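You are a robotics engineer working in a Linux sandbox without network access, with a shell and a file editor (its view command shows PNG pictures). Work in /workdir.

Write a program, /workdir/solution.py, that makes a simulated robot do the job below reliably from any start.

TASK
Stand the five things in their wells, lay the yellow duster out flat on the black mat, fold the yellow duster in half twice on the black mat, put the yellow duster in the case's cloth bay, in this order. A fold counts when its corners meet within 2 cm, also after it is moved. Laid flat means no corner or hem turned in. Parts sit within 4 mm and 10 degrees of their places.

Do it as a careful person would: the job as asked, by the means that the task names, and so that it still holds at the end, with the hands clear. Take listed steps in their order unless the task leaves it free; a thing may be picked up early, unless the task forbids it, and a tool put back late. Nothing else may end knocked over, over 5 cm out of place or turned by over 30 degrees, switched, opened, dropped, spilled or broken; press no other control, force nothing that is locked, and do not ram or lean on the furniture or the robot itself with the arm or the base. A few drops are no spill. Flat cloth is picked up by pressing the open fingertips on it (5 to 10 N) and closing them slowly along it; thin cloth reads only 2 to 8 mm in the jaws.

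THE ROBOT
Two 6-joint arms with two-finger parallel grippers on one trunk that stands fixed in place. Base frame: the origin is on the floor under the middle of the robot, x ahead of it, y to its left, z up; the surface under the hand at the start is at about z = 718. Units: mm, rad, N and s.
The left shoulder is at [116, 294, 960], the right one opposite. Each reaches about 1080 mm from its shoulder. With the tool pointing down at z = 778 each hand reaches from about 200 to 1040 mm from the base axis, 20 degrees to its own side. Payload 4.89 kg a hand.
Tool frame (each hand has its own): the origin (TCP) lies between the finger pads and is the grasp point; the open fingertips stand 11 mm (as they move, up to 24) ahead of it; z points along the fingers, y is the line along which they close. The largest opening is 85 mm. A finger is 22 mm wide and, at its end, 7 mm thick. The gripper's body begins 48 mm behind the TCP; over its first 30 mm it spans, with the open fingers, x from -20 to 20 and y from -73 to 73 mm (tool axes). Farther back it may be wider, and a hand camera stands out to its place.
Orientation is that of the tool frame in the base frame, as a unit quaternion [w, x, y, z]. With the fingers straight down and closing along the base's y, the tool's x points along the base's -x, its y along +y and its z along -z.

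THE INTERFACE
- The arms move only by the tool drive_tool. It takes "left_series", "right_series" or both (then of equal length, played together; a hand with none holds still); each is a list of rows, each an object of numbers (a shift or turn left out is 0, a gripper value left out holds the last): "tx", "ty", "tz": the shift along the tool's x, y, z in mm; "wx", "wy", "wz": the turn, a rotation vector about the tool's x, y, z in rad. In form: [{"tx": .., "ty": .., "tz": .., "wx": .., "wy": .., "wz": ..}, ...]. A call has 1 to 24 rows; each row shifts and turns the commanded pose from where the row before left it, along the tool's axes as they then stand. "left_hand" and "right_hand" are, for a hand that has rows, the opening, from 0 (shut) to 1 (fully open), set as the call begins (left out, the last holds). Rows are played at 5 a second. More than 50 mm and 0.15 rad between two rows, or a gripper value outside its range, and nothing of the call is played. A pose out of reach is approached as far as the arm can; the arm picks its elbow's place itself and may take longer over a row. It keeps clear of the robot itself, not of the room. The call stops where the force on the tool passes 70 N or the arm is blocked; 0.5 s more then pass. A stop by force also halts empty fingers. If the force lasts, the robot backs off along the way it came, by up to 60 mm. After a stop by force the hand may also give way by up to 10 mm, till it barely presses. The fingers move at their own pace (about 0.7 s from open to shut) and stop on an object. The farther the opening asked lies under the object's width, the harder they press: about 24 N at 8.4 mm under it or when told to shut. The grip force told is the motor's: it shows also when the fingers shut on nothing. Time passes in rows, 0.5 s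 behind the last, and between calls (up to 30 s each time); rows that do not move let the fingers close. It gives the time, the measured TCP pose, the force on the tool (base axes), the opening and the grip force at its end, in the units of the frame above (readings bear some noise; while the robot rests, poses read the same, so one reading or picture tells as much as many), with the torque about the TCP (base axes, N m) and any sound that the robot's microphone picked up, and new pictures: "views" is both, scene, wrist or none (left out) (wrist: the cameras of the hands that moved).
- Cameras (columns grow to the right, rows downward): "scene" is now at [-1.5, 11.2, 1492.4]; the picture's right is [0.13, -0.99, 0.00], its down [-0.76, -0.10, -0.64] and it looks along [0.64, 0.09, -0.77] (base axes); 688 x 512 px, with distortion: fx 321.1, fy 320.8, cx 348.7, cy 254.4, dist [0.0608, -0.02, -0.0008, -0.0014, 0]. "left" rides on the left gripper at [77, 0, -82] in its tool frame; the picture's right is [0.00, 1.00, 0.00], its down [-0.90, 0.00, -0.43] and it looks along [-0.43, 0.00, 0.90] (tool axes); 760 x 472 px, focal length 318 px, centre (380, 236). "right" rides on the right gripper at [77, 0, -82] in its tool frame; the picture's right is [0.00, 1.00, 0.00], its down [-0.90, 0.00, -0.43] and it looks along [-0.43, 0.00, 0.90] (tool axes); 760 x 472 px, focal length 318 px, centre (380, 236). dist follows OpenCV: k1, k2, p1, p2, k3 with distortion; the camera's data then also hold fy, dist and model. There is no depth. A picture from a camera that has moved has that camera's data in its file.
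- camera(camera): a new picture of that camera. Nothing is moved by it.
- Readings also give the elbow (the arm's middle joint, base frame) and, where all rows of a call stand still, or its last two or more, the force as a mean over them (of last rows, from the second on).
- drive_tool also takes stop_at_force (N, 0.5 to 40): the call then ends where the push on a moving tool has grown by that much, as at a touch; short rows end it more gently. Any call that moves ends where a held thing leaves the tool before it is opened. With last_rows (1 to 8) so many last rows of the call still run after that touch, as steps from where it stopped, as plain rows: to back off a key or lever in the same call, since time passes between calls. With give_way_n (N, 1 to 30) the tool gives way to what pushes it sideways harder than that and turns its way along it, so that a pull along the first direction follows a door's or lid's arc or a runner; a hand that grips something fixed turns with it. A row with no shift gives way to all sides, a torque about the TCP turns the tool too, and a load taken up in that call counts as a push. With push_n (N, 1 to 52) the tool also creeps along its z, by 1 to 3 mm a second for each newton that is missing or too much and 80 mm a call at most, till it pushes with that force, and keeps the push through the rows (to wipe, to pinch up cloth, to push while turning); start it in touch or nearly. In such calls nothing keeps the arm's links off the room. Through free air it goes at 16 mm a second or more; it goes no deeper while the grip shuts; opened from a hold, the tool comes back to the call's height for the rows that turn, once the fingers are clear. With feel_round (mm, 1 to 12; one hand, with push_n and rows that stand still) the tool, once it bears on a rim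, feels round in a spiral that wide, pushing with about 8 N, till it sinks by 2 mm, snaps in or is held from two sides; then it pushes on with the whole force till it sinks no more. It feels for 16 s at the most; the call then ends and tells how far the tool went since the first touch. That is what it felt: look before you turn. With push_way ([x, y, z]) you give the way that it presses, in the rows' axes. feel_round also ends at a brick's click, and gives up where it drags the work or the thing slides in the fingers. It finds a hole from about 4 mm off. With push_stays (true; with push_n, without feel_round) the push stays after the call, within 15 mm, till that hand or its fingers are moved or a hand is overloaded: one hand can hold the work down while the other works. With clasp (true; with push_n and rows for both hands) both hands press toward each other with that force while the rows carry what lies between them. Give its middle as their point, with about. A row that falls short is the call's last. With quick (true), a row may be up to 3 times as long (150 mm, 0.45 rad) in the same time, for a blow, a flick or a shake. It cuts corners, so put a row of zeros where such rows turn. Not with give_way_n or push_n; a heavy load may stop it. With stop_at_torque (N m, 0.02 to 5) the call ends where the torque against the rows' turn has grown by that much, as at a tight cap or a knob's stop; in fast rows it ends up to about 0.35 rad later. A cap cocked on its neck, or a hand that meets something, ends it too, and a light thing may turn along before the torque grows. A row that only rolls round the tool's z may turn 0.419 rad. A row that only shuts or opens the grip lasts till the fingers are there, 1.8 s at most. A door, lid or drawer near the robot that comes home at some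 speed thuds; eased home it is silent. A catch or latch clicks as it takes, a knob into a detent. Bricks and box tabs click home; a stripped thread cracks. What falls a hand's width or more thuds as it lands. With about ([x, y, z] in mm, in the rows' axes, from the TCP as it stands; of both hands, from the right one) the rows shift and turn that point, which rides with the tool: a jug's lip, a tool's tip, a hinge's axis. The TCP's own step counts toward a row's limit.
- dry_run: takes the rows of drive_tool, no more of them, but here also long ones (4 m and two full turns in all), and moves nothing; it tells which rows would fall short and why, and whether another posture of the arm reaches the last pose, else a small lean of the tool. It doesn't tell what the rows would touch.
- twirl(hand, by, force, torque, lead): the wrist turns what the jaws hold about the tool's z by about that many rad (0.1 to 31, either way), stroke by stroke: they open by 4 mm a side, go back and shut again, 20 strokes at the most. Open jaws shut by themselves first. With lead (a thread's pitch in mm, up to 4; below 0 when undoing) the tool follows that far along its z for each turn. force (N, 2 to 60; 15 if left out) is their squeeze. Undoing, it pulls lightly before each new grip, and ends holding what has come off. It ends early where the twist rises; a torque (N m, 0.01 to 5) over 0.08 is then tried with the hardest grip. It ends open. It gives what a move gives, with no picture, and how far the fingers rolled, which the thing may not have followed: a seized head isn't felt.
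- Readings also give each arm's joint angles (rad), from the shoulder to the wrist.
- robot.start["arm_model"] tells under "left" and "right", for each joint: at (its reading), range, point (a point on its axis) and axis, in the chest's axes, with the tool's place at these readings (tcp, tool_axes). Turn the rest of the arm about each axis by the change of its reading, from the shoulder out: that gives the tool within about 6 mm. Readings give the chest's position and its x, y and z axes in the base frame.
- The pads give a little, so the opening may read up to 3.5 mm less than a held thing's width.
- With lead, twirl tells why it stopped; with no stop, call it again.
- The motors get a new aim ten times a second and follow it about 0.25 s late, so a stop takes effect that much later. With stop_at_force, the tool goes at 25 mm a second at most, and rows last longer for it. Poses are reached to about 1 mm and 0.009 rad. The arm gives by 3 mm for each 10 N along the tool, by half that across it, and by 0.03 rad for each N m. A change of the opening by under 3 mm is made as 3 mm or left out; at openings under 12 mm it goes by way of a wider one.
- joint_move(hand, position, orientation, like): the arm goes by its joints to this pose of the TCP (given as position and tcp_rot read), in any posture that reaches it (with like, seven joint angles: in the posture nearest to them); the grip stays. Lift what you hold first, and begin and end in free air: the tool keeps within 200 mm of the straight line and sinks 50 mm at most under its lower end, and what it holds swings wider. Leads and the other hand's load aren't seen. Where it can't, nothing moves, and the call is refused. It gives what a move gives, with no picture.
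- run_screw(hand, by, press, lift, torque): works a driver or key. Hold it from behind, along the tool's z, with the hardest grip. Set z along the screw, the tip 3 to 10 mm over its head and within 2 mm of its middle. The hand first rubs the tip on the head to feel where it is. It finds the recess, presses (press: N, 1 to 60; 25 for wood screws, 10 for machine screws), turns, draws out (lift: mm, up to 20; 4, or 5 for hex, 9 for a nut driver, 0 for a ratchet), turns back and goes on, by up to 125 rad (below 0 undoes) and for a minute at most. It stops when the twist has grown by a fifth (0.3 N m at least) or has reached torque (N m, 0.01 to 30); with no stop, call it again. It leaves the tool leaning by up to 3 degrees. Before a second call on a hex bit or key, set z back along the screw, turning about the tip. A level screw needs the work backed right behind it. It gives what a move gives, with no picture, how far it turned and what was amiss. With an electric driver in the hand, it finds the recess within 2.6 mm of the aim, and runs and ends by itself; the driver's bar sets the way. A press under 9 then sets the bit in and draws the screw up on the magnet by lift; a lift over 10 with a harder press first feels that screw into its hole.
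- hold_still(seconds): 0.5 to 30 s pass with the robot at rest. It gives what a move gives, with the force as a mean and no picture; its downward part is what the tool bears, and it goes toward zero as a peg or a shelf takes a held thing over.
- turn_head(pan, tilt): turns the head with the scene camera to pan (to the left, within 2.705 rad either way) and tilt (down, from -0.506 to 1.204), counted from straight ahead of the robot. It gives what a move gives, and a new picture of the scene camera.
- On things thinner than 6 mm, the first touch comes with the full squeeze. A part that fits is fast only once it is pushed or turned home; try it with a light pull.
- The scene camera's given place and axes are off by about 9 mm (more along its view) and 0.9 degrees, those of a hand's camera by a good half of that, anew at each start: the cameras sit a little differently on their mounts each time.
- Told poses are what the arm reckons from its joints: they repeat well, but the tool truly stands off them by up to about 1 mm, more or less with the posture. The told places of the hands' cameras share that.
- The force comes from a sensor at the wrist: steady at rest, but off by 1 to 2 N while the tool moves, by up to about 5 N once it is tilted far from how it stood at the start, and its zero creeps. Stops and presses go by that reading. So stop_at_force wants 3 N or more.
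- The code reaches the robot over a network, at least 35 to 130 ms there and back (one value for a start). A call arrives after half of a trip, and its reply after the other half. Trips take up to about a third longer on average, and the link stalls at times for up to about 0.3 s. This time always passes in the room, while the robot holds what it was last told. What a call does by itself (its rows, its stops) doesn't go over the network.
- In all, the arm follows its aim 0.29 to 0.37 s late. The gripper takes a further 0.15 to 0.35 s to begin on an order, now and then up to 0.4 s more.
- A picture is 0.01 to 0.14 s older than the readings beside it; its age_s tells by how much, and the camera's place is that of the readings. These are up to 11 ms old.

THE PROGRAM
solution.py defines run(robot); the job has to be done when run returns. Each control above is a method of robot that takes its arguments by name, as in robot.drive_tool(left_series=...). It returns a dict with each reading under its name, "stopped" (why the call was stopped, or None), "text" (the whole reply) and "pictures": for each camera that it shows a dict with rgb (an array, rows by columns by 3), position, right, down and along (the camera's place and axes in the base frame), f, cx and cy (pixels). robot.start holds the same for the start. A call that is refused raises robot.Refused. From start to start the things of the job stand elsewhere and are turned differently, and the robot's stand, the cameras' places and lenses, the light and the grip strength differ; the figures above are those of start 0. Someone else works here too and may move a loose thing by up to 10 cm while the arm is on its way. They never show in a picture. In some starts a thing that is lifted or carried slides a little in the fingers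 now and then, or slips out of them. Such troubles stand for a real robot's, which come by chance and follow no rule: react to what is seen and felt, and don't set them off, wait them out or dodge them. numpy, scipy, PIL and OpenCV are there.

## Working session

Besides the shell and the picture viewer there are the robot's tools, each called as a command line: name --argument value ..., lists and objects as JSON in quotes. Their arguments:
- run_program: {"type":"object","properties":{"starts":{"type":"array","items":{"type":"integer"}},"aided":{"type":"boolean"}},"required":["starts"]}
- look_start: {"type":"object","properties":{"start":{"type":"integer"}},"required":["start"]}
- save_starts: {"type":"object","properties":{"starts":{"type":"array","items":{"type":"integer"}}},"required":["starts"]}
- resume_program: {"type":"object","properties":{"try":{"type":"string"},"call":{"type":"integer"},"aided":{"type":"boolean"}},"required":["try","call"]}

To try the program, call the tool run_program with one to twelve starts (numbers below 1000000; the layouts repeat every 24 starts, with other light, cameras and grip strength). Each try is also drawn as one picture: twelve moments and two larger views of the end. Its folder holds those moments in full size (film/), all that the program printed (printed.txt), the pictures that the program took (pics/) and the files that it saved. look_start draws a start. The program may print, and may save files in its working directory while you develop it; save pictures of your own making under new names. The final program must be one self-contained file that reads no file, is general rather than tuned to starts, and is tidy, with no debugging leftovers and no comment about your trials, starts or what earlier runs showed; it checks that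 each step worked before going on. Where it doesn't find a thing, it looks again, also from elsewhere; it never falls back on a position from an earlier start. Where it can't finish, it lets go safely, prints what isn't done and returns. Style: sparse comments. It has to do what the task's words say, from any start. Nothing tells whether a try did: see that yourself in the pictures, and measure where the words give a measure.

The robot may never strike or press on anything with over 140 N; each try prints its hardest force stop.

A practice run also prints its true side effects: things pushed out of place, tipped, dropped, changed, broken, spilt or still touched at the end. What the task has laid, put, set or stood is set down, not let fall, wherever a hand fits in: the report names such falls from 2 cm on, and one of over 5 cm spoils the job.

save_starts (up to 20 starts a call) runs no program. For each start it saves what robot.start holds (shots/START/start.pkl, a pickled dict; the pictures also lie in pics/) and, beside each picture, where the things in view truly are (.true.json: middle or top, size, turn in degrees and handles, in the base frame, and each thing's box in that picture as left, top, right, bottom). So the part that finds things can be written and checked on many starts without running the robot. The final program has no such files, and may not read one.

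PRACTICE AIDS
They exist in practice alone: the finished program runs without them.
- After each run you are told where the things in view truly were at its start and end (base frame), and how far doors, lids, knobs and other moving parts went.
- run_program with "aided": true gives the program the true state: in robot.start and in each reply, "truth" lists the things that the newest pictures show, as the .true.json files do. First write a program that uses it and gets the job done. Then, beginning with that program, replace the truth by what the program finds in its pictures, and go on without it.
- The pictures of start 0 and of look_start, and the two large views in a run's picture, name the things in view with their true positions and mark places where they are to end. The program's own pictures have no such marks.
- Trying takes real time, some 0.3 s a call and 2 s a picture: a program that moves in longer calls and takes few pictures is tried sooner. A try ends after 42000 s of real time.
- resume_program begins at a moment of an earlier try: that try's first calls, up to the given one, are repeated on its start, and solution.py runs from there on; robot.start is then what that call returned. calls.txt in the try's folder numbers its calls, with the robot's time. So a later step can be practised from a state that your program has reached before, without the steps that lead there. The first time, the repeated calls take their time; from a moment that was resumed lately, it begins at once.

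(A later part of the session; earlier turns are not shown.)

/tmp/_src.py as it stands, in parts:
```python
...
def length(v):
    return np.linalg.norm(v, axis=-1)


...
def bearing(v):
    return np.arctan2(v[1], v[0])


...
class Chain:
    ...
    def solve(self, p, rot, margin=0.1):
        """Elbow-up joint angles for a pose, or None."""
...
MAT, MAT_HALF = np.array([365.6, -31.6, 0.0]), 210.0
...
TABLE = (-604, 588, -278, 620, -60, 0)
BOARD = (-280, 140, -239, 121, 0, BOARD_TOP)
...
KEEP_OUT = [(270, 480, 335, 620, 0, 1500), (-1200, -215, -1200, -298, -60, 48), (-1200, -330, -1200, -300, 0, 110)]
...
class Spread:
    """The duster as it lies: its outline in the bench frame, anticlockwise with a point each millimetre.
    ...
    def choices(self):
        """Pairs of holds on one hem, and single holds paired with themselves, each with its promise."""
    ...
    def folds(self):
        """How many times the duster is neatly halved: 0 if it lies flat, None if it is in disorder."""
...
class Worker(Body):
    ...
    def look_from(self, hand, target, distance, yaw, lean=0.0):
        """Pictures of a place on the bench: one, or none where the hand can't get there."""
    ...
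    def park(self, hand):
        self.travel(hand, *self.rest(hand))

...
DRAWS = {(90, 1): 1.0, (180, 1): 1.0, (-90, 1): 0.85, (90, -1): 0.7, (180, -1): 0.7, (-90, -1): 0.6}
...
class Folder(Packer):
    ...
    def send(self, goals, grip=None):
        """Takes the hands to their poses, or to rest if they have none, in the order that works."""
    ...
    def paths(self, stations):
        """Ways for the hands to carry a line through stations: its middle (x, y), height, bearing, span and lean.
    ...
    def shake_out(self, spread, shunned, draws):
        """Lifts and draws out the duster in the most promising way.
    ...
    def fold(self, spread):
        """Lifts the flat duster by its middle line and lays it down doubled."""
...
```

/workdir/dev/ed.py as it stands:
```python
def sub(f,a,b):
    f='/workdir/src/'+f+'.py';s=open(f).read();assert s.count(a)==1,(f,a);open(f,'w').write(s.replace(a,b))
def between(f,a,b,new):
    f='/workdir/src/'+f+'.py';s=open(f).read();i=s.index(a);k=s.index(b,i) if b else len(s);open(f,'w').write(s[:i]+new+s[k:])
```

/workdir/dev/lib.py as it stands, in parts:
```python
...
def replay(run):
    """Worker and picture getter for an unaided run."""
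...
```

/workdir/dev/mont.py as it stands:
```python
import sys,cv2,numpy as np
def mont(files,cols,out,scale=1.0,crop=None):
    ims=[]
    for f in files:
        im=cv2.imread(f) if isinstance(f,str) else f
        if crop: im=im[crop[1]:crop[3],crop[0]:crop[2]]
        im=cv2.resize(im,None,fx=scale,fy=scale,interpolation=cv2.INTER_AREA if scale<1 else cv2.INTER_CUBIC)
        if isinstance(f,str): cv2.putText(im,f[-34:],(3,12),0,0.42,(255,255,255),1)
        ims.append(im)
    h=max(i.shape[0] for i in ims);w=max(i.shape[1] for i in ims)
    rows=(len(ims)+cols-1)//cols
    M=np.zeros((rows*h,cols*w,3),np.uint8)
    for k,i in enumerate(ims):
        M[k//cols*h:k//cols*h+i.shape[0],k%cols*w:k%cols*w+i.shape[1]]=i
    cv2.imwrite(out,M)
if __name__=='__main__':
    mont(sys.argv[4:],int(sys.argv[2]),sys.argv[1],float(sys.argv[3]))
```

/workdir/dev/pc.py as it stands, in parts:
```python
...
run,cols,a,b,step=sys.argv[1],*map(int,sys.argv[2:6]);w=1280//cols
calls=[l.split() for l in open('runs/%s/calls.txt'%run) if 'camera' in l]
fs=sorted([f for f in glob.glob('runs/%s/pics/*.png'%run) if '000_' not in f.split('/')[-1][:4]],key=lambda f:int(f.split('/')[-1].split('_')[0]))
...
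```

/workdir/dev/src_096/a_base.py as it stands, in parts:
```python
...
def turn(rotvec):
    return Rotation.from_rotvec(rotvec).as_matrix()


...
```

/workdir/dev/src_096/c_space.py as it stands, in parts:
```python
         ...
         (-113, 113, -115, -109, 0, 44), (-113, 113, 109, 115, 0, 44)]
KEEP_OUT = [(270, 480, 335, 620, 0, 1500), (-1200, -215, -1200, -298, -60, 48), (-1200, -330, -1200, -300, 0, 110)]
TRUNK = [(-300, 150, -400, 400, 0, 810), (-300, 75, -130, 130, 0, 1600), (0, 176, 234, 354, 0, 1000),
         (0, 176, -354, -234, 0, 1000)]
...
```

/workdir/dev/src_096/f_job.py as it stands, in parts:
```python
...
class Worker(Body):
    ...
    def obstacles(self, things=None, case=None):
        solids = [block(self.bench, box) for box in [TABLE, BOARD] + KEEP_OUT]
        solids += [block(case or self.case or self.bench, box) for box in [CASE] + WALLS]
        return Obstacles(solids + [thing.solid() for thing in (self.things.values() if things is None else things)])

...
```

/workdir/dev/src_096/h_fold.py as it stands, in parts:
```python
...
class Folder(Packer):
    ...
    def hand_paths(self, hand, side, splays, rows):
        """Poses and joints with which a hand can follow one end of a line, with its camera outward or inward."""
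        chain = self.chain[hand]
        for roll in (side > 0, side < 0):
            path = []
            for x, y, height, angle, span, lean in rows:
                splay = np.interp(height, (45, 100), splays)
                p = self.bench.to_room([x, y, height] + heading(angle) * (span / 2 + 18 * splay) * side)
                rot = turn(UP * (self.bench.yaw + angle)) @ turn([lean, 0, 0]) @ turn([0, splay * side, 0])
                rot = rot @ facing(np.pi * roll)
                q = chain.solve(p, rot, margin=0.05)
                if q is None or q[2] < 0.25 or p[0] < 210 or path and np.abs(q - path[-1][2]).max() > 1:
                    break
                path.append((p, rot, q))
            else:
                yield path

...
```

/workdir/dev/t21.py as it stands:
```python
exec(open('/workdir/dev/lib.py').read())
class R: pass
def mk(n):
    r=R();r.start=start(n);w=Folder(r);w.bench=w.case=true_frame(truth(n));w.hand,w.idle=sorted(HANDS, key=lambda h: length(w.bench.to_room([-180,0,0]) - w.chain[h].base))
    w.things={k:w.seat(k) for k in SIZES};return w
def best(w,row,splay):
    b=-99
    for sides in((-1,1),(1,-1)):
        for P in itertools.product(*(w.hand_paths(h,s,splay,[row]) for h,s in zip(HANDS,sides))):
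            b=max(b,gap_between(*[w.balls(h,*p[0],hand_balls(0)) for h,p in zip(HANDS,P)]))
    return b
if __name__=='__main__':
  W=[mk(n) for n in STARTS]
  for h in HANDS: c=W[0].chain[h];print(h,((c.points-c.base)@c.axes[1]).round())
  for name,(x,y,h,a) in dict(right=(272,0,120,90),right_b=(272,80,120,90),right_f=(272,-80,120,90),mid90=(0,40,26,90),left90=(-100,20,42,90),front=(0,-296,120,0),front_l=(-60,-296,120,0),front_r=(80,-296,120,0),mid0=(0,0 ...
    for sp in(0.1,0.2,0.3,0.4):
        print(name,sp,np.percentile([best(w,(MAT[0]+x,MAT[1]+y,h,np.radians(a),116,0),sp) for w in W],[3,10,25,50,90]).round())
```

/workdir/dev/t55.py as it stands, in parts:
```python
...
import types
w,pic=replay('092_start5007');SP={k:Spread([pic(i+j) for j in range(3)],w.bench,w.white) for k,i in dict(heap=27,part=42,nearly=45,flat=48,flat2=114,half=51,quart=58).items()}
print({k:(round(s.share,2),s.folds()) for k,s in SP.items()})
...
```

View /workdir/dev/m1.png

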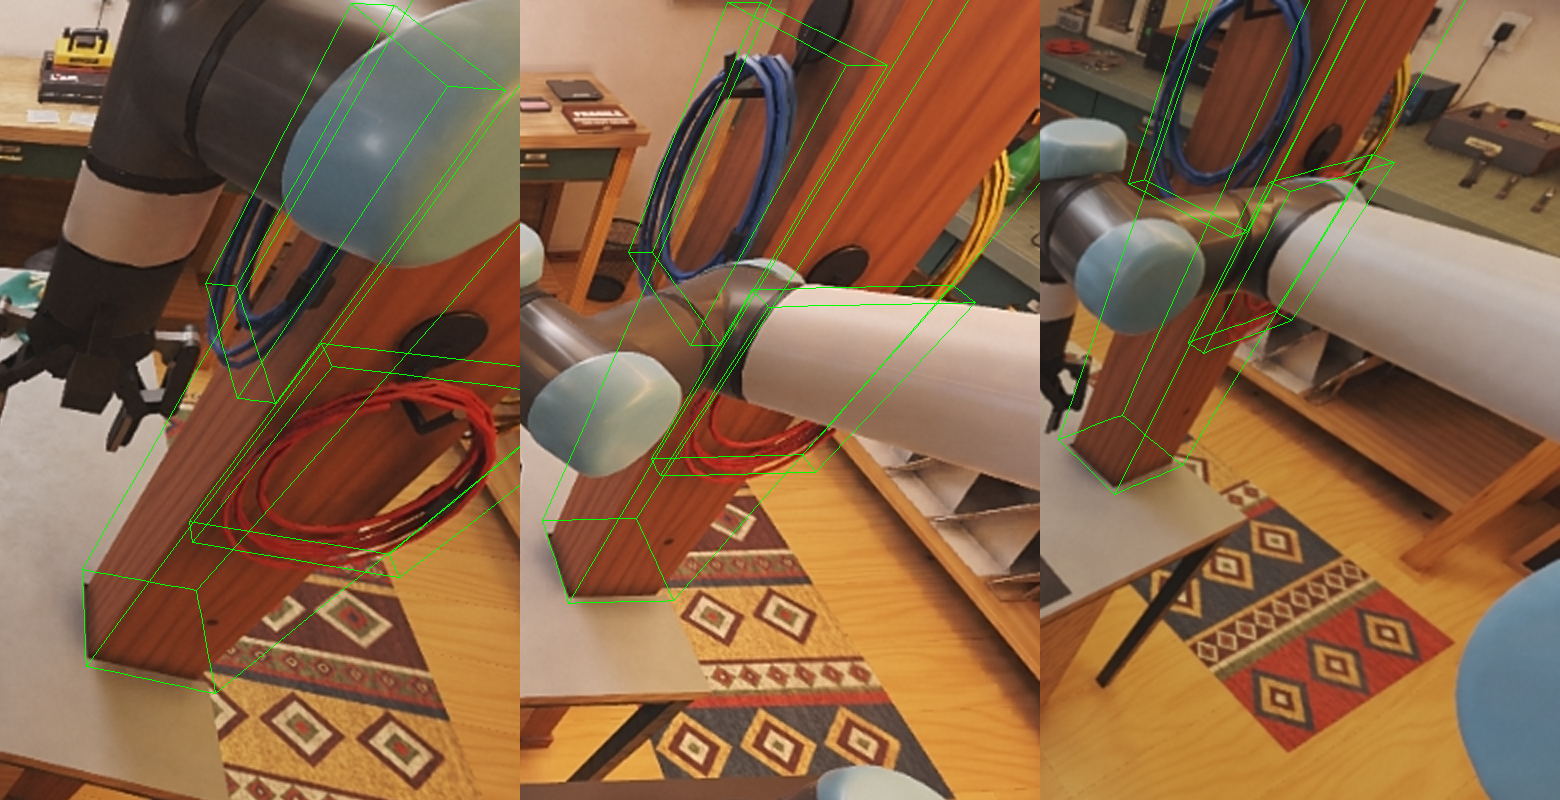

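```bash
cd /workdir; cat > dev/t58.py <<'EOF'
exec(open('/workdir/dev/lib.py').read())
out={}
for run,idx in (('096_start5020',range(19,122,3)),('092_start5007',[27,42,45,48,51,58,90,96,144,153,237,240]),('092_start5009',[42,45,48,69,72,75,93,114,120,123,130])):
    w,pic=replay(run);calls=[int(l.split()[0]) for l in open('runs/%s/calls.txt'%run) if 'camera' in l]
    for i in idx:
        while calls[i]-calls[i-1]<5: i-=1
        try: S=Spread([pic(i+j) for j in range(3)],w.bench,w.white)
        except Exception as e: continue
        S.relief=S.relief.astype(np.float32);out[run[-2:]+':%d'%i]=S.__dict__;print(run[-2:],i,round(S.share,2),S.folds(),round(max([c[0] for c in S.choices()])),end=' | ')
pickle.dump(out,open('dev/spreads.pkl','wb'))
EOF
python dev/t58.py
cat > dev/kin.py <<'EOF'
exec(open('/workdir/dev/t21.py').read().split('\nif __name')[0])
SP={}
for k,d in pickle.load(open('/workdir/dev/spreads.pkl','rb')).items(): SP[k]=Spread.__new__(Spread);SP[k].__dict__=d
def fake(n):
    w=mk(n);w.reading=dict(w.reading);w.log=[]
    def follow(paths,step=0,swing=0,grip=None,**k):
        for h,P in paths.items():
            if not P: continue
            p,rot=P[-1];q=w.chain[h].solve(p,rot,-1)
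            if q is None: w.log.append('noIK');continue
            x,y,z,s=Rotation.from_matrix(rot).as_quat();w.reading.update({h+'_position':p,h+'_tcp_rot':[s,x,y,z],h+'_joint angles':np.insert(q,2,0)})
        for h,o in (grip or {}).items(): w.reading[h+'_width']=max(o,2)
    def jaws(o,*a,**k):
        for h,v in o.items(): w.reading[h+'_width']=max(v,2)
    w.follow,w.jaws,w.look=follow,jaws,lambda h:1
    sh=w.shift
    def shift(P,*a):
        ps=list(P.values());w.log.append('%d/%d'%(length(ps[0][0][0]-ps[-1][0][0]),max(np.degrees(np.arccos(min(1,-q[2,2]))) for p,q in ps[0])));return sh(P,*a)
    w.shift=shift
    def see(target=MAT):
        try: w.park(w.idle)
        except Trouble: w.send({})
        n=len([view for yaw in (2.0, 0, -2.0) for view in w.look_from(w.hand, target, 470, np.pi / 2 + yaw, 0.05)])
        if n<3: w.log.append('views%d'%n)
    w.see=see
    return w
if __name__=='__main__':
  KS=sys.argv[1].split(',')
  for n in map(int,sys.argv[2:]):
    w=fake(n);t0=time.time();print(n,end=': ')
    for k in KS:
        w.log=[]
        try:
            w.see()
            if SP[k].folds()==0: w.fold(SP[k]);w.log.append('F')
            else: w.shake_out(SP[k],[],dict(DRAWS));w.log.append('SENW'[round(bearing(w.gathered)/1.57)+1])
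        except Trouble as e: w.log.append('!'+str(e)[-12:]);s=fake(n);w.reading=s.reading
        print(''.join(w.log),end=' ',flush=True)
    print(round(time.time()-t0),'s')
EOF
```

```text
20 15 0.28 None 7 | 20 20 0.31 None 40 | 20 23 0.3 None 28 | 20 26 0.3 None 31 | 20 29 0.49 None 114 | 20 32 0.7 None 298 | 20 35 0.45 None 174 | 20 38 0.45 None 89 | 20 41 0.45 None 93 | 20 44 0.56 None 73 | 20 47 0.56 None 94 | 20 50 0.56 None 99 | 20 53 0.52 None 71 | 20 56 0.52 None 112 | 20 59 0.51 None 106 | 20 62 0.51 None 101 | 20 65 0.48 None 83 | 20 68 0.46 None 88 | 20 71 0.55 None 79 | 20 74 0.51 None 63 | 20 77 0.56 None 37 | 20 80 0.4 None 19 | 20 83 0.32 None 26 | 20 86 0.3 None 30 | 20 89 0.3 None 33 | 20 92 0.37 None 117 | 20 95 0.39 None 49 | 20 98 0.38 None 43 | 20 101 0.47 None 140 | 20 104 0.79 None 206 | 20 107 0.79 None 209 | 20 110 0.79 None 264 | 20 113 0.79 None 273 | 20 116 0.79 None 269 | 20 119 0.79 None 276 | 07 25 0.33 None 6 | 07 42 0.41 None 204 | 07 45 0.95 None 348 | 07 48 1.0 0 302 | 07 51 0.52 1 274 | 07 58 0.27 2 114 | 07 88 0.51 None 187 | 07 94 0.98 None 286 | 07 143 0.95 None 132 | 07 152 0.99 None 236 | 07 237 0.92 None 207 | 07 240 0.93 None 212 | 09 41 0.7 None 150 | 09 44 0.89 None 286 | 09 47 0.98 None 348 | 09 68 1.01 None 271 | 09 71 1.02 0 296 | 09 74 0.52 1 203 | 09 93 0.27 2 195 | 09 114 0.96 None 345 | 09 120 0.99 0 352 | 09 123 0.5 1 347 | 09 130 0.26 2 60 | 
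```

```bash
cd /workdir; K=20:29,20:32,20:35,20:56,20:92,20:101,20:104,20:110,20:119,07:45,07:48,07:88,09:41,09:44,09:71; (timeout 560 python dev/kin.py $K 5020 > /tmp/a.txt 2>&1 &  timeout 560 python dev/kin.py $K 5016 5013 > /tmp/b.txt 2>&1; wait); cat /tmp/a.txt /tmp/b.txt
```

```text
5020: 108/55N 0/0N 0/0N 132/55N 0/0W 155/55S 185/51!or the hands 232/51!or the hands 232/51!or the hands 219/5S 273/0F 158/51!or the hands 186/51!or the hands 245/5S 276/0F 466 s
5016: 105/51S 246/51S 130/55S 129/51S 142/5W 162/5W 205/0W 229/0N 228/0N 246/0W 273/0F 206/5W 182/0N 233/0W 276/0F 17 s
5013: !or the hands !or the hands !or the hands !or the hands !or the hands !or the hands !or the hands !or the hands !or the hands !or the hands !or the hands !or the hands !or the hands !or the hands !or the hands 27 s
```

```bash
cd /workdir; cat > /tmp/e.py <<'EOF'
exec(open('dev/ed.py').read())
sub('c_space','''KEEP_OUT = [(270, 480, 335, 620, 0, 1500), (-1200, -215, -1200, -298, -60, 48), (-1200, -330, -1200, -300, 0, 110)]
''','''POST = [(283, 451, 375, 580, 0, 1500), (290, 446, 338, 375, 450, 680), (451, 478, 382, 538, 300, 530)]
DESK = [(-1200, -215, -1200, -298, -60, 48), (-1200, -330, -1200, -300, 0, 110)]
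''')
sub('f_job','[TABLE, BOARD] + KEEP_OUT','[TABLE, BOARD] + POST + DESK')
sub('a_base','return Rotation.from_rotvec(rotvec).as_matrix()','return cv2.Rodrigues(np.array(rotvec, float))[0]')
sub('h_fold','p[0] < 210','p[0] < 175')
EOF
python /tmp/e.py; K=20:29,20:32,20:35,20:56,20:92,20:101,20:104,20:110,20:119,07:45,07:48,07:88,09:41,09:44,09:71; (timeout 560 python dev/kin.py $K 5020 > /tmp/a.txt 2>&1 &  timeout 560 python dev/kin.py $K 5016 5013 > /tmp/b.txt 2>&1; wait); cat /tmp/a.txt /tmp/b.txt
```

```text
5020: 108/55N 246/51S 0/0N 132/55N 0/0W 155/55S 209/51!or the hands 232/51N 232/51N 198/51!or the hands 273/0!or the hands 178/0!or the hands 186/51N 186/51!or the hands 276/0F 211 s
5016: 105/51S 246/51S 130/55S 129/51S 142/5W 162/5W 205/0W 229/0N 228/0N 246/0W 273/0F 206/5W 182/0N 233/0W 276/0F 19 s
5013: 0/0W 0/0N 0/0N 0/0N 0/0W 0/0N 
```

```bash
cd /workdir && ls && ls src dev && wc -l src/*.py solution.py && cat dev/b.sh
```

```text
__pycache__
dev
pics
runs
shots
solution.py
src
start0
dev:
b.sh
cl.py
cm.py
ct.sh
ed.py
fe.py
gaps092.pkl
h_fold_twohand.py
kin.py
lib.py
m1.png
m2.png
mock.py
mont.py
pc.py
pt.sh
pv.py
shots.pkl
solution_092.py
solution_096.py
spreads.pkl
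src_051
src_092
src_096
stands.npy
t1.py
t10.py
t11.py
t12.py
t13.py
t14.py
t15.py
t16.py
t17.py
t18.py
t19.py
t2.py
t20.py
t21.py
t22.py
t23.py
t24.py
t25.py
t26.py
t3.py
t30.py
t31.py
t32.py
t33.py
t34.py
t35.py
t36.py
t37.py
t38.py
t39.py
t4.py
t40.py
t41.py
t42.py
t43.py
t44.py
t45.py
t46.py
t47.py
t48.py
t49.py
t5.py
t50.py
t51.py
t52.py
t53.py
t54.py
t55.py
t56.py
t57.py
t58.py
t59.py
t6.py
t60.py
t61.py
t62.py
t63.py
t7.py
t8.py
t9.py
which
z2.py
z3.py
zz.py

src:
a_base.py
b_view.py
c_space.py
d_things.py
e_cloth.py
f_job.py
g_pack.py
h_fold.py
i_run.py
x_all.py
x_c1.py
x_c2.py
x_c3.py
x_common.py
x_dry.py
x_e.py
x_e2.py
x_exp1.py
x_exp2.py
x_exp3.py
x_exp4.py
x_exp5.py
x_exp6.py
x_exp7.py
x_exp8.py
x_f2.py
x_g.py
x_go.py
x_h.py
x_p1.py
x_p2.py
x_p3.py
x_p4.py
x_p5.py
x_p6.py
x_pack.py
x_rel.py
x_trace.py
   192 src/a_base.py
   115 src/b_view.py
   255 src/c_space.py
   312 src/d_things.py
   174 src/e_cloth.py
   156 src/f_job.py
   381 src/g_pack.py
   383 src/h_fold.py
    30 src/i_run.py
    10 src/x_all.py
    18 src/x_c1.py
     7 src/x_c2.py
    10 src/x_c3.py
    47 src/x_common.py
    23 src/x_dry.py
    14 src/x_e.py
     7 src/x_e2.py
    30 src/x_exp1.py
    28 src/x_exp2.py
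    14 src/x_exp3.py
    21 src/x_exp4.py
    24 src/x_exp5.py
    25 src/x_exp6.py
    16 src/x_exp7.py
    17 src/x_exp8.py
    19 src/x_f2.py
    20 src/x_g.py
     4 src/x_go.py
    66 src/x_h.py
    20 src/x_p1.py
    33 src/x_p2.py
    33 src/x_p3.py
    28 src/x_p4.py
    14 src/x_p5.py
     9 src/x_p6.py
     5 src/x_pack.py
    24 src/x_rel.py
    73 src/x_trace.py
  1997 solution.py
  4654 total
#!/bin/bash
cd /workdir; cat src/[a-w]_*.py > solution.py; [ $# -gt 0 ] && cat src/x_trace.py >> solution.py; for x in "$@"; do cat src/x_$x.py >> solution.py; done; python -m py_compile solution.py
```

```bash
cd /workdir && cat src/a_base.py src/c_space.py
```

```text
"""Packs the guitar care case: five things into their wells, then the duster, flattened and folded twice."""
import collections
import contextlib
import functools
import itertools

import cv2
import numpy as np
from scipy import ndimage, optimize
from scipy.spatial.transform import Rotation

HANDS = ("left", "right")
UP = np.array([0.0, 0.0, 1.0])
LENS = np.array([77.0, 0.0, -82.0])
ROW, STILL = ("tx", "ty", "tz", "wx", "wy", "wz"), {"tx": 0.0}


class Trouble(Exception):
    """A step that could not be carried out."""


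# ---------------------------------------------------------------- geometry

def unit(v):
    v = np.asarray(v, float)
    return v / max(np.linalg.norm(v), 1e-9)


def length(v):
    return np.linalg.norm(v, axis=-1)


def turn(rotvec):
    return cv2.Rodrigues(np.array(rotvec, float))[0]


def rotvec(matrix):
    return Rotation.from_matrix(matrix).as_rotvec()


def heading(angle):
    return np.array([np.cos(angle), np.sin(angle), 0.0])


def bearing(v):
    return np.arctan2(v[1], v[0])


def wrap(angle, period=2 * np.pi):
    return (angle + period / 2) % period - period / 2


def at_height(p, z):
    return np.array([p[0], p[1], z], float)


def tool_axes(along, closing):
    z = unit(along)
    y = unit(closing - z * (closing @ z))
    return np.column_stack([np.cross(y, z), y, z])


def compose(a, b):
    """Poses are pairs of a place and axes; this is b, given in the frame of a."""
    return a[0] + a[1] @ b[0], a[1] @ b[1]


def inverse(a):
    return -a[1].T @ a[0], a[1].T


def facing(yaw, lean=0.0):
    """Fingers down and leaning toward yaw, with the camera behind them."""
    return turn(UP * yaw) @ turn([0, np.pi - lean, 0])


# ---------------------------------------------------------------- arms

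class Chain:
    """Kinematic model of one arm."""
    JOINTS = [0, 1, 3, 4, 5, 6]

    def __init__(self, model, chest):
        self.zero = np.array(model["at"])[self.JOINTS]
        self.range = np.array(model["range"])[self.JOINTS]
        self.points = np.array(model["point"])[self.JOINTS] + chest
        self.axes = np.array([unit(a) for a in np.array(model["axis"])[self.JOINTS]])
        self.skews = [np.cross(np.eye(3), a) for a in self.axes]
        self.tcp = np.array(model["tcp"]) + chest
        self.tool = Rotation.from_matrix(np.array(model["tool_axes"]).T).as_matrix()
        self.base = self.points[0]
        lateral, out = self.axes[1], np.cross(self.axes[1], UP)
        wrist = self.points[4] + self.axes[4] * ((self.points[5] - self.points[4]) @ self.axes[4])
        self.upper, self.fore = [length(np.cross(v, lateral)) for v in np.diff(self.points[1:4], axis=0)]
        self.link, self.hand = length(wrist - self.points[4]), length(self.tcp - wrist)
        self.side = (wrist - self.base) @ lateral
        self.signs = np.sign([self.axes[0][2], 1, 1, 1, self.axes[4] @ out, self.axes[5][2]])
        self.zero_posture = self.posture(self.tcp, self.tool)

    def forward(self, q):
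        rot, shift, points = np.eye(3), np.zeros(3), []
        for point, skew, angle in zip(self.points, self.skews, q - self.zero):
            points.append(rot @ point + shift)
            rot = rot @ (np.eye(3) + np.sin(angle) * skew + (1 - np.cos(angle)) * skew @ skew)
            shift = points[-1] - rot @ point
        return rot @ self.tcp + shift, rot @ self.tool, np.array(points)

    def solve(self, p, rot, margin=0.1):
        """Elbow-up joint angles for a pose, or None."""
        angles = self.posture(p, rot)
        if angles is None:
            return None
        q = self.zero + (angles - self.zero_posture) * self.signs
        q[5] = wrap(q[5])
        return q if np.all((q > self.range[:, 0] + margin) & (q < self.range[:, 1] - margin)) else None

    def posture(self, p, rot):
        wrist = p - rot[:, 2] * self.hand - self.base
        span = length(wrist[:2])
        if span < abs(self.side) + 60:
            return None
        yaw = bearing(wrist) - np.arcsin(self.side / span)
        local = np.array([heading(yaw), heading(yaw + np.pi / 2), UP])
        wrist, (x, _, z) = local @ wrist, (local @ rot).T
        if abs(z[1]) > 0.95:
            return None
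        link = unit([-z[2], 0, z[0]])
        out, _, high = wrist - link * self.link
        cosine = (out ** 2 + high ** 2 - self.upper ** 2 - self.fore ** 2) / (2 * self.upper * self.fore)
        if abs(cosine) > 1:
            return None
        elbow = np.arccos(cosine)
        rise = np.arctan2(high, out) + np.arctan2(self.fore * np.sin(elbow), self.upper + self.fore * cosine)
        roll = np.arctan2(-link @ (local @ rot[:, 1]), -link @ x)
        return np.array([yaw, -rise, elbow, np.arctan2(link[2], link[0]) - rise + elbow, np.arcsin(z[1]), roll])


class Body:
    """The robot, with its latest readings and straight-line moves."""

    def __init__(self, robot):
        self.robot = robot
        self.reading = robot.start
        chest = np.array(robot.start["chest position"])
        self.chain = {h: Chain(robot.start["arm_model"][h], chest) for h in HANDS}

    def pose(self, hand):
        w, x, y, z = self.reading[hand + "_tcp_rot"]
        return np.array(self.reading[hand + "_position"]), Rotation.from_quat([x, y, z, w]).as_matrix()

    def joints(self, hand):
        return np.array(self.reading[hand + "_joint angles"])[Chain.JOINTS]

    def width(self, hand):
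        return self.reading[hand + "_width"]

    def drive(self, **arguments):
        self.reading = self.robot.drive_tool(**arguments)
        return self.reading["stopped"]

    def follow(self, paths, step=45.0, swing=0.14, grip=None, **options):
        """Takes each hand through its poses, all in time with each other. Returns why it stopped early, if so."""
        rows, aims = {h: [] for h in paths}, {h: [] for h in paths}
        last = {h: self.pose(h) for h in paths}
        for goals in zip(*paths.values()):
            legs = {h: (p - last[h][0], rotvec(last[h][1].T @ rot)) for h, (p, rot) in zip(paths, goals)}
            count = int(max(max(length(s) / step, length(w) / swing) for s, w in legs.values())) + 1
            for h, (shift, spin) in legs.items():
                for i in range(count):
                    local = (last[h][1] @ turn(spin * i / count)).T @ shift
                    values = np.concatenate([local, spin]) / count
                    rows[h].append(dict(zip(ROW, values.tolist())))
                    aims[h].append(last[h][0] + shift * (i + 1) / count)
            last = dict(zip(paths, goals))
        openings = {h + "_hand": float(np.clip(mm / 85, 0, 1)) for h, mm in (grip or {}).items()}
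        for first in range(0, len(next(iter(rows.values()))), 24):
            stopped = self.drive(**{h + "_series": r[first:first + 24] for h, r in rows.items()}, **openings, **options)
            if stopped:
                return stopped
            if any(length(self.pose(h)[0] - aims[h][first:first + 24][-1]) > 15 for h in paths):
                return "an arm fell short"
            openings = {}
        return None

    def move(self, hand, p, rot=None, grip=None, **options):
        rot = self.pose(hand)[1] if rot is None else rot
        return self.follow({hand: [(p, rot)]}, grip=None if grip is None else {hand: grip}, **options)

    def jaws(self, openings, rows=1, **options):
        series = {h + "_series": [STILL] * rows for h in openings}
        return self.drive(**series, **{h + "_hand": float(np.clip(mm / 85, 0, 1)) for h, mm in openings.items()},
                          **options)


# ---------------------------------------------------------------- the bench

# Sizes in the bench frame: origin on the table under the cloth bay's middle, x toward the mat, y toward the back.
MAT, MAT_HALF = np.array([365.6, -31.6, 0.0]), 210.0
BOARD_TOP, BAY_FLOOR, WELL_FLOOR, FOAM_TOP = 12.0, 17.0, 24.0, 42.5
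RIM, RIM_HALF = (-68.5, 0.2, 44.5, (374.4, 223.3)), 0.9
TABLE = (-604, 588, -278, 620, -60, 0)
BOARD = (-280, 140, -239, 121, 0, BOARD_TOP)
CASE = (-258, 121, -115, 115, 0, BAY_FLOOR)
BAY = (-113, 113, -109, 109)
WALLS = [(-258, -113, -115, 115, 0, 44), (113, 121, -115, 115, 0, 44),
         (-113, 113, -115, -109, 0, 44), (-113, 113, 109, 115, 0, 44)]
POST = [(283, 451, 375, 580, 0, 1500), (290, 446, 338, 375, 450, 680), (451, 478, 382, 538, 300, 530)]
DESK = [(-1200, -215, -1200, -298, -60, 48), (-1200, -330, -1200, -300, 0, 110)]
TRUNK = [(-300, 150, -400, 400, 0, 810), (-300, 75, -130, 130, 0, 1600), (0, 176, 234, 354, 0, 1000),
         (0, 176, -354, -234, 0, 1000)]
WELLS = {"tin": (-215.4, -12.3, 52.8), "tuner": (-184.3, -78.1, 43.1, 25.1), "slide": (-144.6, -12.1, 24.9),
         "oil": (-147.8, 64.9, 29.7), "cleaner": (-217.8, 64.7, 38.8)}


def inside(points, box, grow=0.0):
    x, y = points[..., 0], points[..., 1]
    return (x > box[0] - grow) & (x < box[1] + grow) & (y > box[2] - grow) & (y < box[3] + grow)


def on_mat(points, grow=0.0):
    return np.abs(points - MAT)[..., :2].max(axis=-1) < MAT_HALF + grow


def tip_reach(opening):
    """How far the fingertips stand ahead of the TCP."""
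    return np.sqrt(57.15 ** 2 - (opening / 2 - 5) ** 2) - 33


def hand_balls(opening):
    """The hand as balls (x, y, z, radius) in the tool frame."""
    half, tip = opening / 2, tip_reach(opening)
    finger = [(x, half + 3.7, tip - back, 3.7) for x in (-8, 0, 8) for back in (3, 11, 19, 27)]
    finger += [(x, y, z, r) for x in (-7, 7) for y, z, r in (
        (half + 8, tip - 38, 8), (half + 18, tip - 56, 13), (half * 0.6 + 38, -50 - half / 2, 13), (52, -85, 17),
        (15, -68, 15))]
    finger = np.array(finger)
    return np.vstack([finger, finger * [1, -1, 1, 1], [(0, 0, z, 43) for z in (-110, -150, -195, -242)],
                      [(80, 0, -93, 31), (50, 0, -110, 22)]])


def placed(balls, p, rot):
    return np.column_stack([p + balls[:, :3] @ rot.T, balls[:, 3]])


def arm_balls(chain, q):
    p, rot, points = chain.forward(q)
    across, out = unit(points[1] - points[0]), unit(p - rot[:, 2] * chain.hand - points[4])
    shoulder, elbow = points[0] + across * 148, points[2] + across * 141
    links = [(points[0], shoulder, 3, 62), (shoulder, elbow, 9, 66), (elbow, points[2], 3, 57),
             (points[2], points[3], 9, 42), (points[3] - across * 20, points[4], 5, 44),
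             (points[4] - out * 10, points[4] + out * 110, 4, 44)]
    return np.vstack([np.column_stack([np.linspace(a, b, n), np.full(n, r)]) for a, b, n, r in links])


def gap_between(these, those):
    return (length(these[:, None, :3] - those[:, :3]) - these[:, 3:] - those[:, 3]).min()


class Obstacles:
    """Boxes and cylinders, each given as (middle, axes, half sizes, whether round)."""

    def __init__(self, solids):
        self.middles, self.axes, self.halves, self.round = (np.array(part) for part in zip(*solids))

    def gap(self, balls):
        local = np.abs((balls[None, :, :3] - self.middles[:, None]) @ self.axes)
        local[self.round, :, 0] = length(local[self.round, :, :2])
        local[self.round, :, 1] = -1e3
        beyond = local - self.halves[:, None]
        return (length(np.maximum(beyond, 0)) + np.minimum(beyond.max(axis=2), 0) - balls[:, 3]).min()


def block(frame, box):
    low, high = np.array(box[::2], float), np.array(box[1::2], float)
    return frame.to_room((low + high) / 2), frame.axes, (high - low) / 2, False


def sketch(points, slant, level):
    """Rough colours of the bench, seen along slant at points that lie at the given level."""
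    table, foam = (points + slant / slant[2] * (z - level) for z in (0, FOAM_TOP))
    colours = np.empty(points.shape, np.float32)
    colours[:] = 180, 175, 170
    colours[on_mat(table)] = 85, 75, 72
    colours[inside(table, BOARD)] = 170, 125, 95
    colours[inside(foam, CASE) | inside((foam + 2 * table) / 3, CASE)] = 120, 50, 50
    colours[inside(foam, CASE, -6)] = 135, 120, 122
    colours[inside(foam, BAY)] = 90, 82, 80
    for x, y, *size in WELLS.values():
        offset = np.abs(foam[..., :2] - [x, y]) / np.array(size) * 2
        colours[(length(offset) if len(size) == 1 else offset.max(axis=-1)) < 1] = 50
    return colours


def match_sketch(view, guess, middle, half, level, span, yaws, step):
    """Slides and turns a part of the sketch over a picture. Gives the best likeness and its bench frame."""
    ticks = np.arange(-int(np.hypot(*half) / step), int(np.hypot(*half) / step) + 1) * step
    field = np.arange(-int(span / step) - len(ticks) // 2, int(span / step) + len(ticks) // 2 + 1) * step
    ground = Frame(guess.to_room([*middle, 0]), 0.0)
    points = ground.grid(field, field, level)
    seen = view.sample(view.clear, points) > 0.5
    picture = np.clip(view.sample(view.smooth, points), 50, 180)
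    picture[~seen] = picture[seen].mean(axis=0) if seen.any() else 0
    best = (0.0, guess)
    for yaw in guess.yaw + yaws:
        local = Frame([*middle, 0], -yaw).grid(ticks, ticks)
        used = np.all(np.abs(local[..., :2] - middle) < half, axis=-1) & ~on_mat(local, -70)
        pattern = sketch(local, (view.place - guess.origin) @ turn(UP * yaw), level)
        pattern = (pattern - pattern[used].mean(axis=0)) * used[..., None]
        weights = used.astype(np.float32)
        spread = cv2.matchTemplate((picture ** 2).sum(axis=2), weights, cv2.TM_CCORR) - sum(
            cv2.matchTemplate(c, weights, cv2.TM_CCORR) ** 2 for c in cv2.split(picture)) / used.sum()
        likeness = cv2.matchTemplate(picture, pattern, cv2.TM_CCORR) / np.sqrt(
            np.maximum(spread, 100 * used.sum()) * (pattern ** 2).sum())
        _, score, _, spot = cv2.minMaxLoc(likeness)
        if score > best[0]:
            centre = ground.to_room([*field[np.array(spot) + len(ticks) // 2], 0])
            best = (score, Frame(centre - turn(UP * yaw) @ [*middle, 0], yaw))
    return best


def box_outline(x, y, z, size, count):
    along = np.linspace(-0.38, 0.38, count)[:, None]
    sides = [np.array(side) for side in ((1, 0, 0), (-1, 0, 0), (0, 1, 0), (0, -1, 0))]
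    return (np.vstack([[x, y, z] + (s / 2 + along * np.cross(UP, s)) * [*size, 0] for s in sides]),
            np.repeat(sides, count, axis=0))


def well_rims(names):
    rims = []
    ring = np.array([heading(a) for a in np.linspace(0, 2 * np.pi, 32, endpoint=False)])
    for x, y, *size in (WELLS[name] for name in names):
        rims.append(([x, y, FOAM_TOP] + ring * size[0] / 2, ring) if len(size) == 1
                    else box_outline(x, y, FOAM_TOP, size, 8))
    return [np.vstack(part) for part in zip(*rims)]


def finger_edges(view):
    """Points, outward directions and tangents of the outline of the open finger pads."""
    edges = [((11, y, 7.5), (0, 0, 1), (0, 1, 0)) for y in np.linspace(44.5, 47.8, 6)]
    edges += [((-11, 42.9, z), (0, -1, 0), (0, 0, 1)) for z in np.linspace(-20, 5, 12)]
    edges += [((11, 49.1, z), (0, 1, 0), (0, 0, 1)) for z in np.linspace(2, 6, 4)]
    points, outward, along = np.vstack([edges, np.multiply(edges, [1, -1, 1])]).transpose(1, 0, 2) @ view.tool[1].T
    return points + view.tool[0], outward, along


def spot_fingers(view, steady):
    """Points on the pads' outline, and the pixels at which they stand out most from the background."""
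    points, outward, _ = finger_edges(view)
    ticks = np.arange(-16, 16.1, 1.25)
    shifts = np.array(list(itertools.product(ticks, ticks, ticks * 1.4))) @ view.axes.T
    outer, inner = (view.sample(steady, points + outward * side + shifts[:, None]) for side in (1.2, -1.2))
    return points, view.project(points + shifts[np.minimum(outer - inner, 40).sum(axis=1).argmax()])


def calibrate(sightings, bench, fixed=False):
    """Fits a camera's mount, and the bench frame unless it is fixed, to the edges of wells, mat and fingers.

    sightings pairs each view with where the bench roughly seems to be in it, and the middle of what it shows.
    """
    scale = np.array([1, 1, 1, 1e-3, 1e-3, 1e-3])
    marks, outward = (np.vstack(part) for part in zip(well_rims(WELLS), box_outline(*MAT, [2 * MAT_HALF] * 2, 14)))
    views = [view for view, _, _ in sightings]
    steady = np.mean([np.minimum(view.grey, 140) for view in views], axis=0)

    def applied(x):
        for view in views:
            view.remount(x[:6] * scale)
        return bench if fixed else Frame(bench.origin + x[6:9], bench.yaw + x[9] * 1e-3)

    def rough_errors(x):
        frame = applied(x)
        errors = [view.project(frame.to_room(points)) - pixels for view, points, pixels in rough]
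        return np.append(np.vstack(errors + [views[0].project(pad_points) - pad_pixels]), x * ([0.2] * 6 + [0.01] * 4))

    def edge_errors(x):
        points = applied(x).to_room(marks)
        return np.concatenate([np.sum((view.project(points if own is None else own) - pixels) * normals, axis=1)[found]
                               for view, own, pixels, normals, found in edges] + [x / 20])

    x = np.zeros(10)
    applied(x)
    rough = [(view, points, view.project(seeming.to_room(points))) for view, seeming, middle in sightings
             for points in [box_outline(*middle, (200, 200), 2)[0]]]
    pad_points, pad_pixels = spot_fingers(views[0], steady)
    x = optimize.least_squares(rough_errors, x, loss="soft_l1", f_scale=2).x
    for reach in (7, 4, 2):
        frame = applied(x)
        sides = outward @ frame.axes.T
        edges = [(view, None, *find_edges(view, frame.to_room(marks), sides, np.cross(UP, sides), reach, view.clear))
                 for view in views]
        edges += [(view, pads[0], *find_edges(view, *pads, reach, steady >= 0, steady, 8))
                  for view in views for pads in [finger_edges(view)]]
        fit = optimize.least_squares(edge_errors, x, loss="soft_l1" if reach > 4 else "cauchy", f_scale=reach / 4)
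        x = fit.x
    if np.sum(np.abs(fit.fun) < 1) < 30 * len(views):
        raise Trouble("the pictures of the bench don't agree")
    return x[:6] * scale, applied(x)


def fit_case(case, sights, wells, reaches, with_rim=True):
    """Shifts and turns the case's frame onto the edges of empty wells and of its red rim.

    sights pairs each view with its usable part. Also gives the share of the edges that fit.
    """
    def varied(x):
        return Frame(pivot + [x[0], x[1], 0] + turn(UP * x[2] / 300) @ (case.origin - pivot), case.yaw + x[2] / 300)

    def errors(x):
        return np.concatenate([np.sum((view.project(varied(x).to_room(local)) - pixels) * normals, axis=1)[found]
                               for view, local, pixels, normals, found in edges] + [x * [0.3, 0.3, stiffness]])

    def marks(view):
        if wells:
            yield *well_rims(wells), view.grey
        if with_rim:
            points, outward = box_outline(*RIM, 30)
            outward = outward * np.sign(np.sum((points - case.to_local(view.place)) * outward, axis=1))[:, None]
            logs = np.log(view.smooth + 12)
            yield points + outward * RIM_HALF, outward, 100 * (logs[..., 1] - logs[..., 0])

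    pivot, stiffness = (case.origin, 0.3) if with_rim else (case.to_room(well_rims(wells)[0].mean(axis=0)), 10)
    x = np.zeros(3)
    for reach in reaches:
        frame = varied(x)
        edges = [(view, local, *find_edges(view, frame.to_room(local), sides, np.cross(UP, sides),
                                           max(2, reach * view.scale(pivot)), usable, image))
                 for view, usable in sights for local, outward, image in marks(view)
                 for sides in [outward @ frame.axes.T]]
        fit = optimize.least_squares(errors, x, loss="soft_l1" if reach > 3 else "cauchy", f_scale=max(0.7, reach / 4))
        x = fit.x
    return varied(x), np.sum(np.abs(fit.fun) < 1.5) / (len(fit.fun) + 10)


def settle_on_mat(view, bench):
    """Corrects the small error of one picture's pose by the mat's border."""
    marks, outward = box_outline(*MAT, [2 * MAT_HALF] * 2, 30)
    marks, outward = bench.to_room(marks), outward @ bench.axes.T

    def errors(x):
        view.remount(mount + x * [1, 1, 1, 3e-3, 3e-3, 3e-3])
        return np.append(np.sum((view.project(marks) - pixels) * normals, axis=1)[found], x * 0.5)

    x, clear, mount = np.zeros(6), view.clear, view.mount
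    for reach in (5, 2):
        pixels, normals, found = find_edges(view, marks, outward, np.cross(UP, outward), reach, clear, least=10)
        x = optimize.least_squares(errors, x, loss="soft_l1", f_scale=0.5).x
        errors(x)
```

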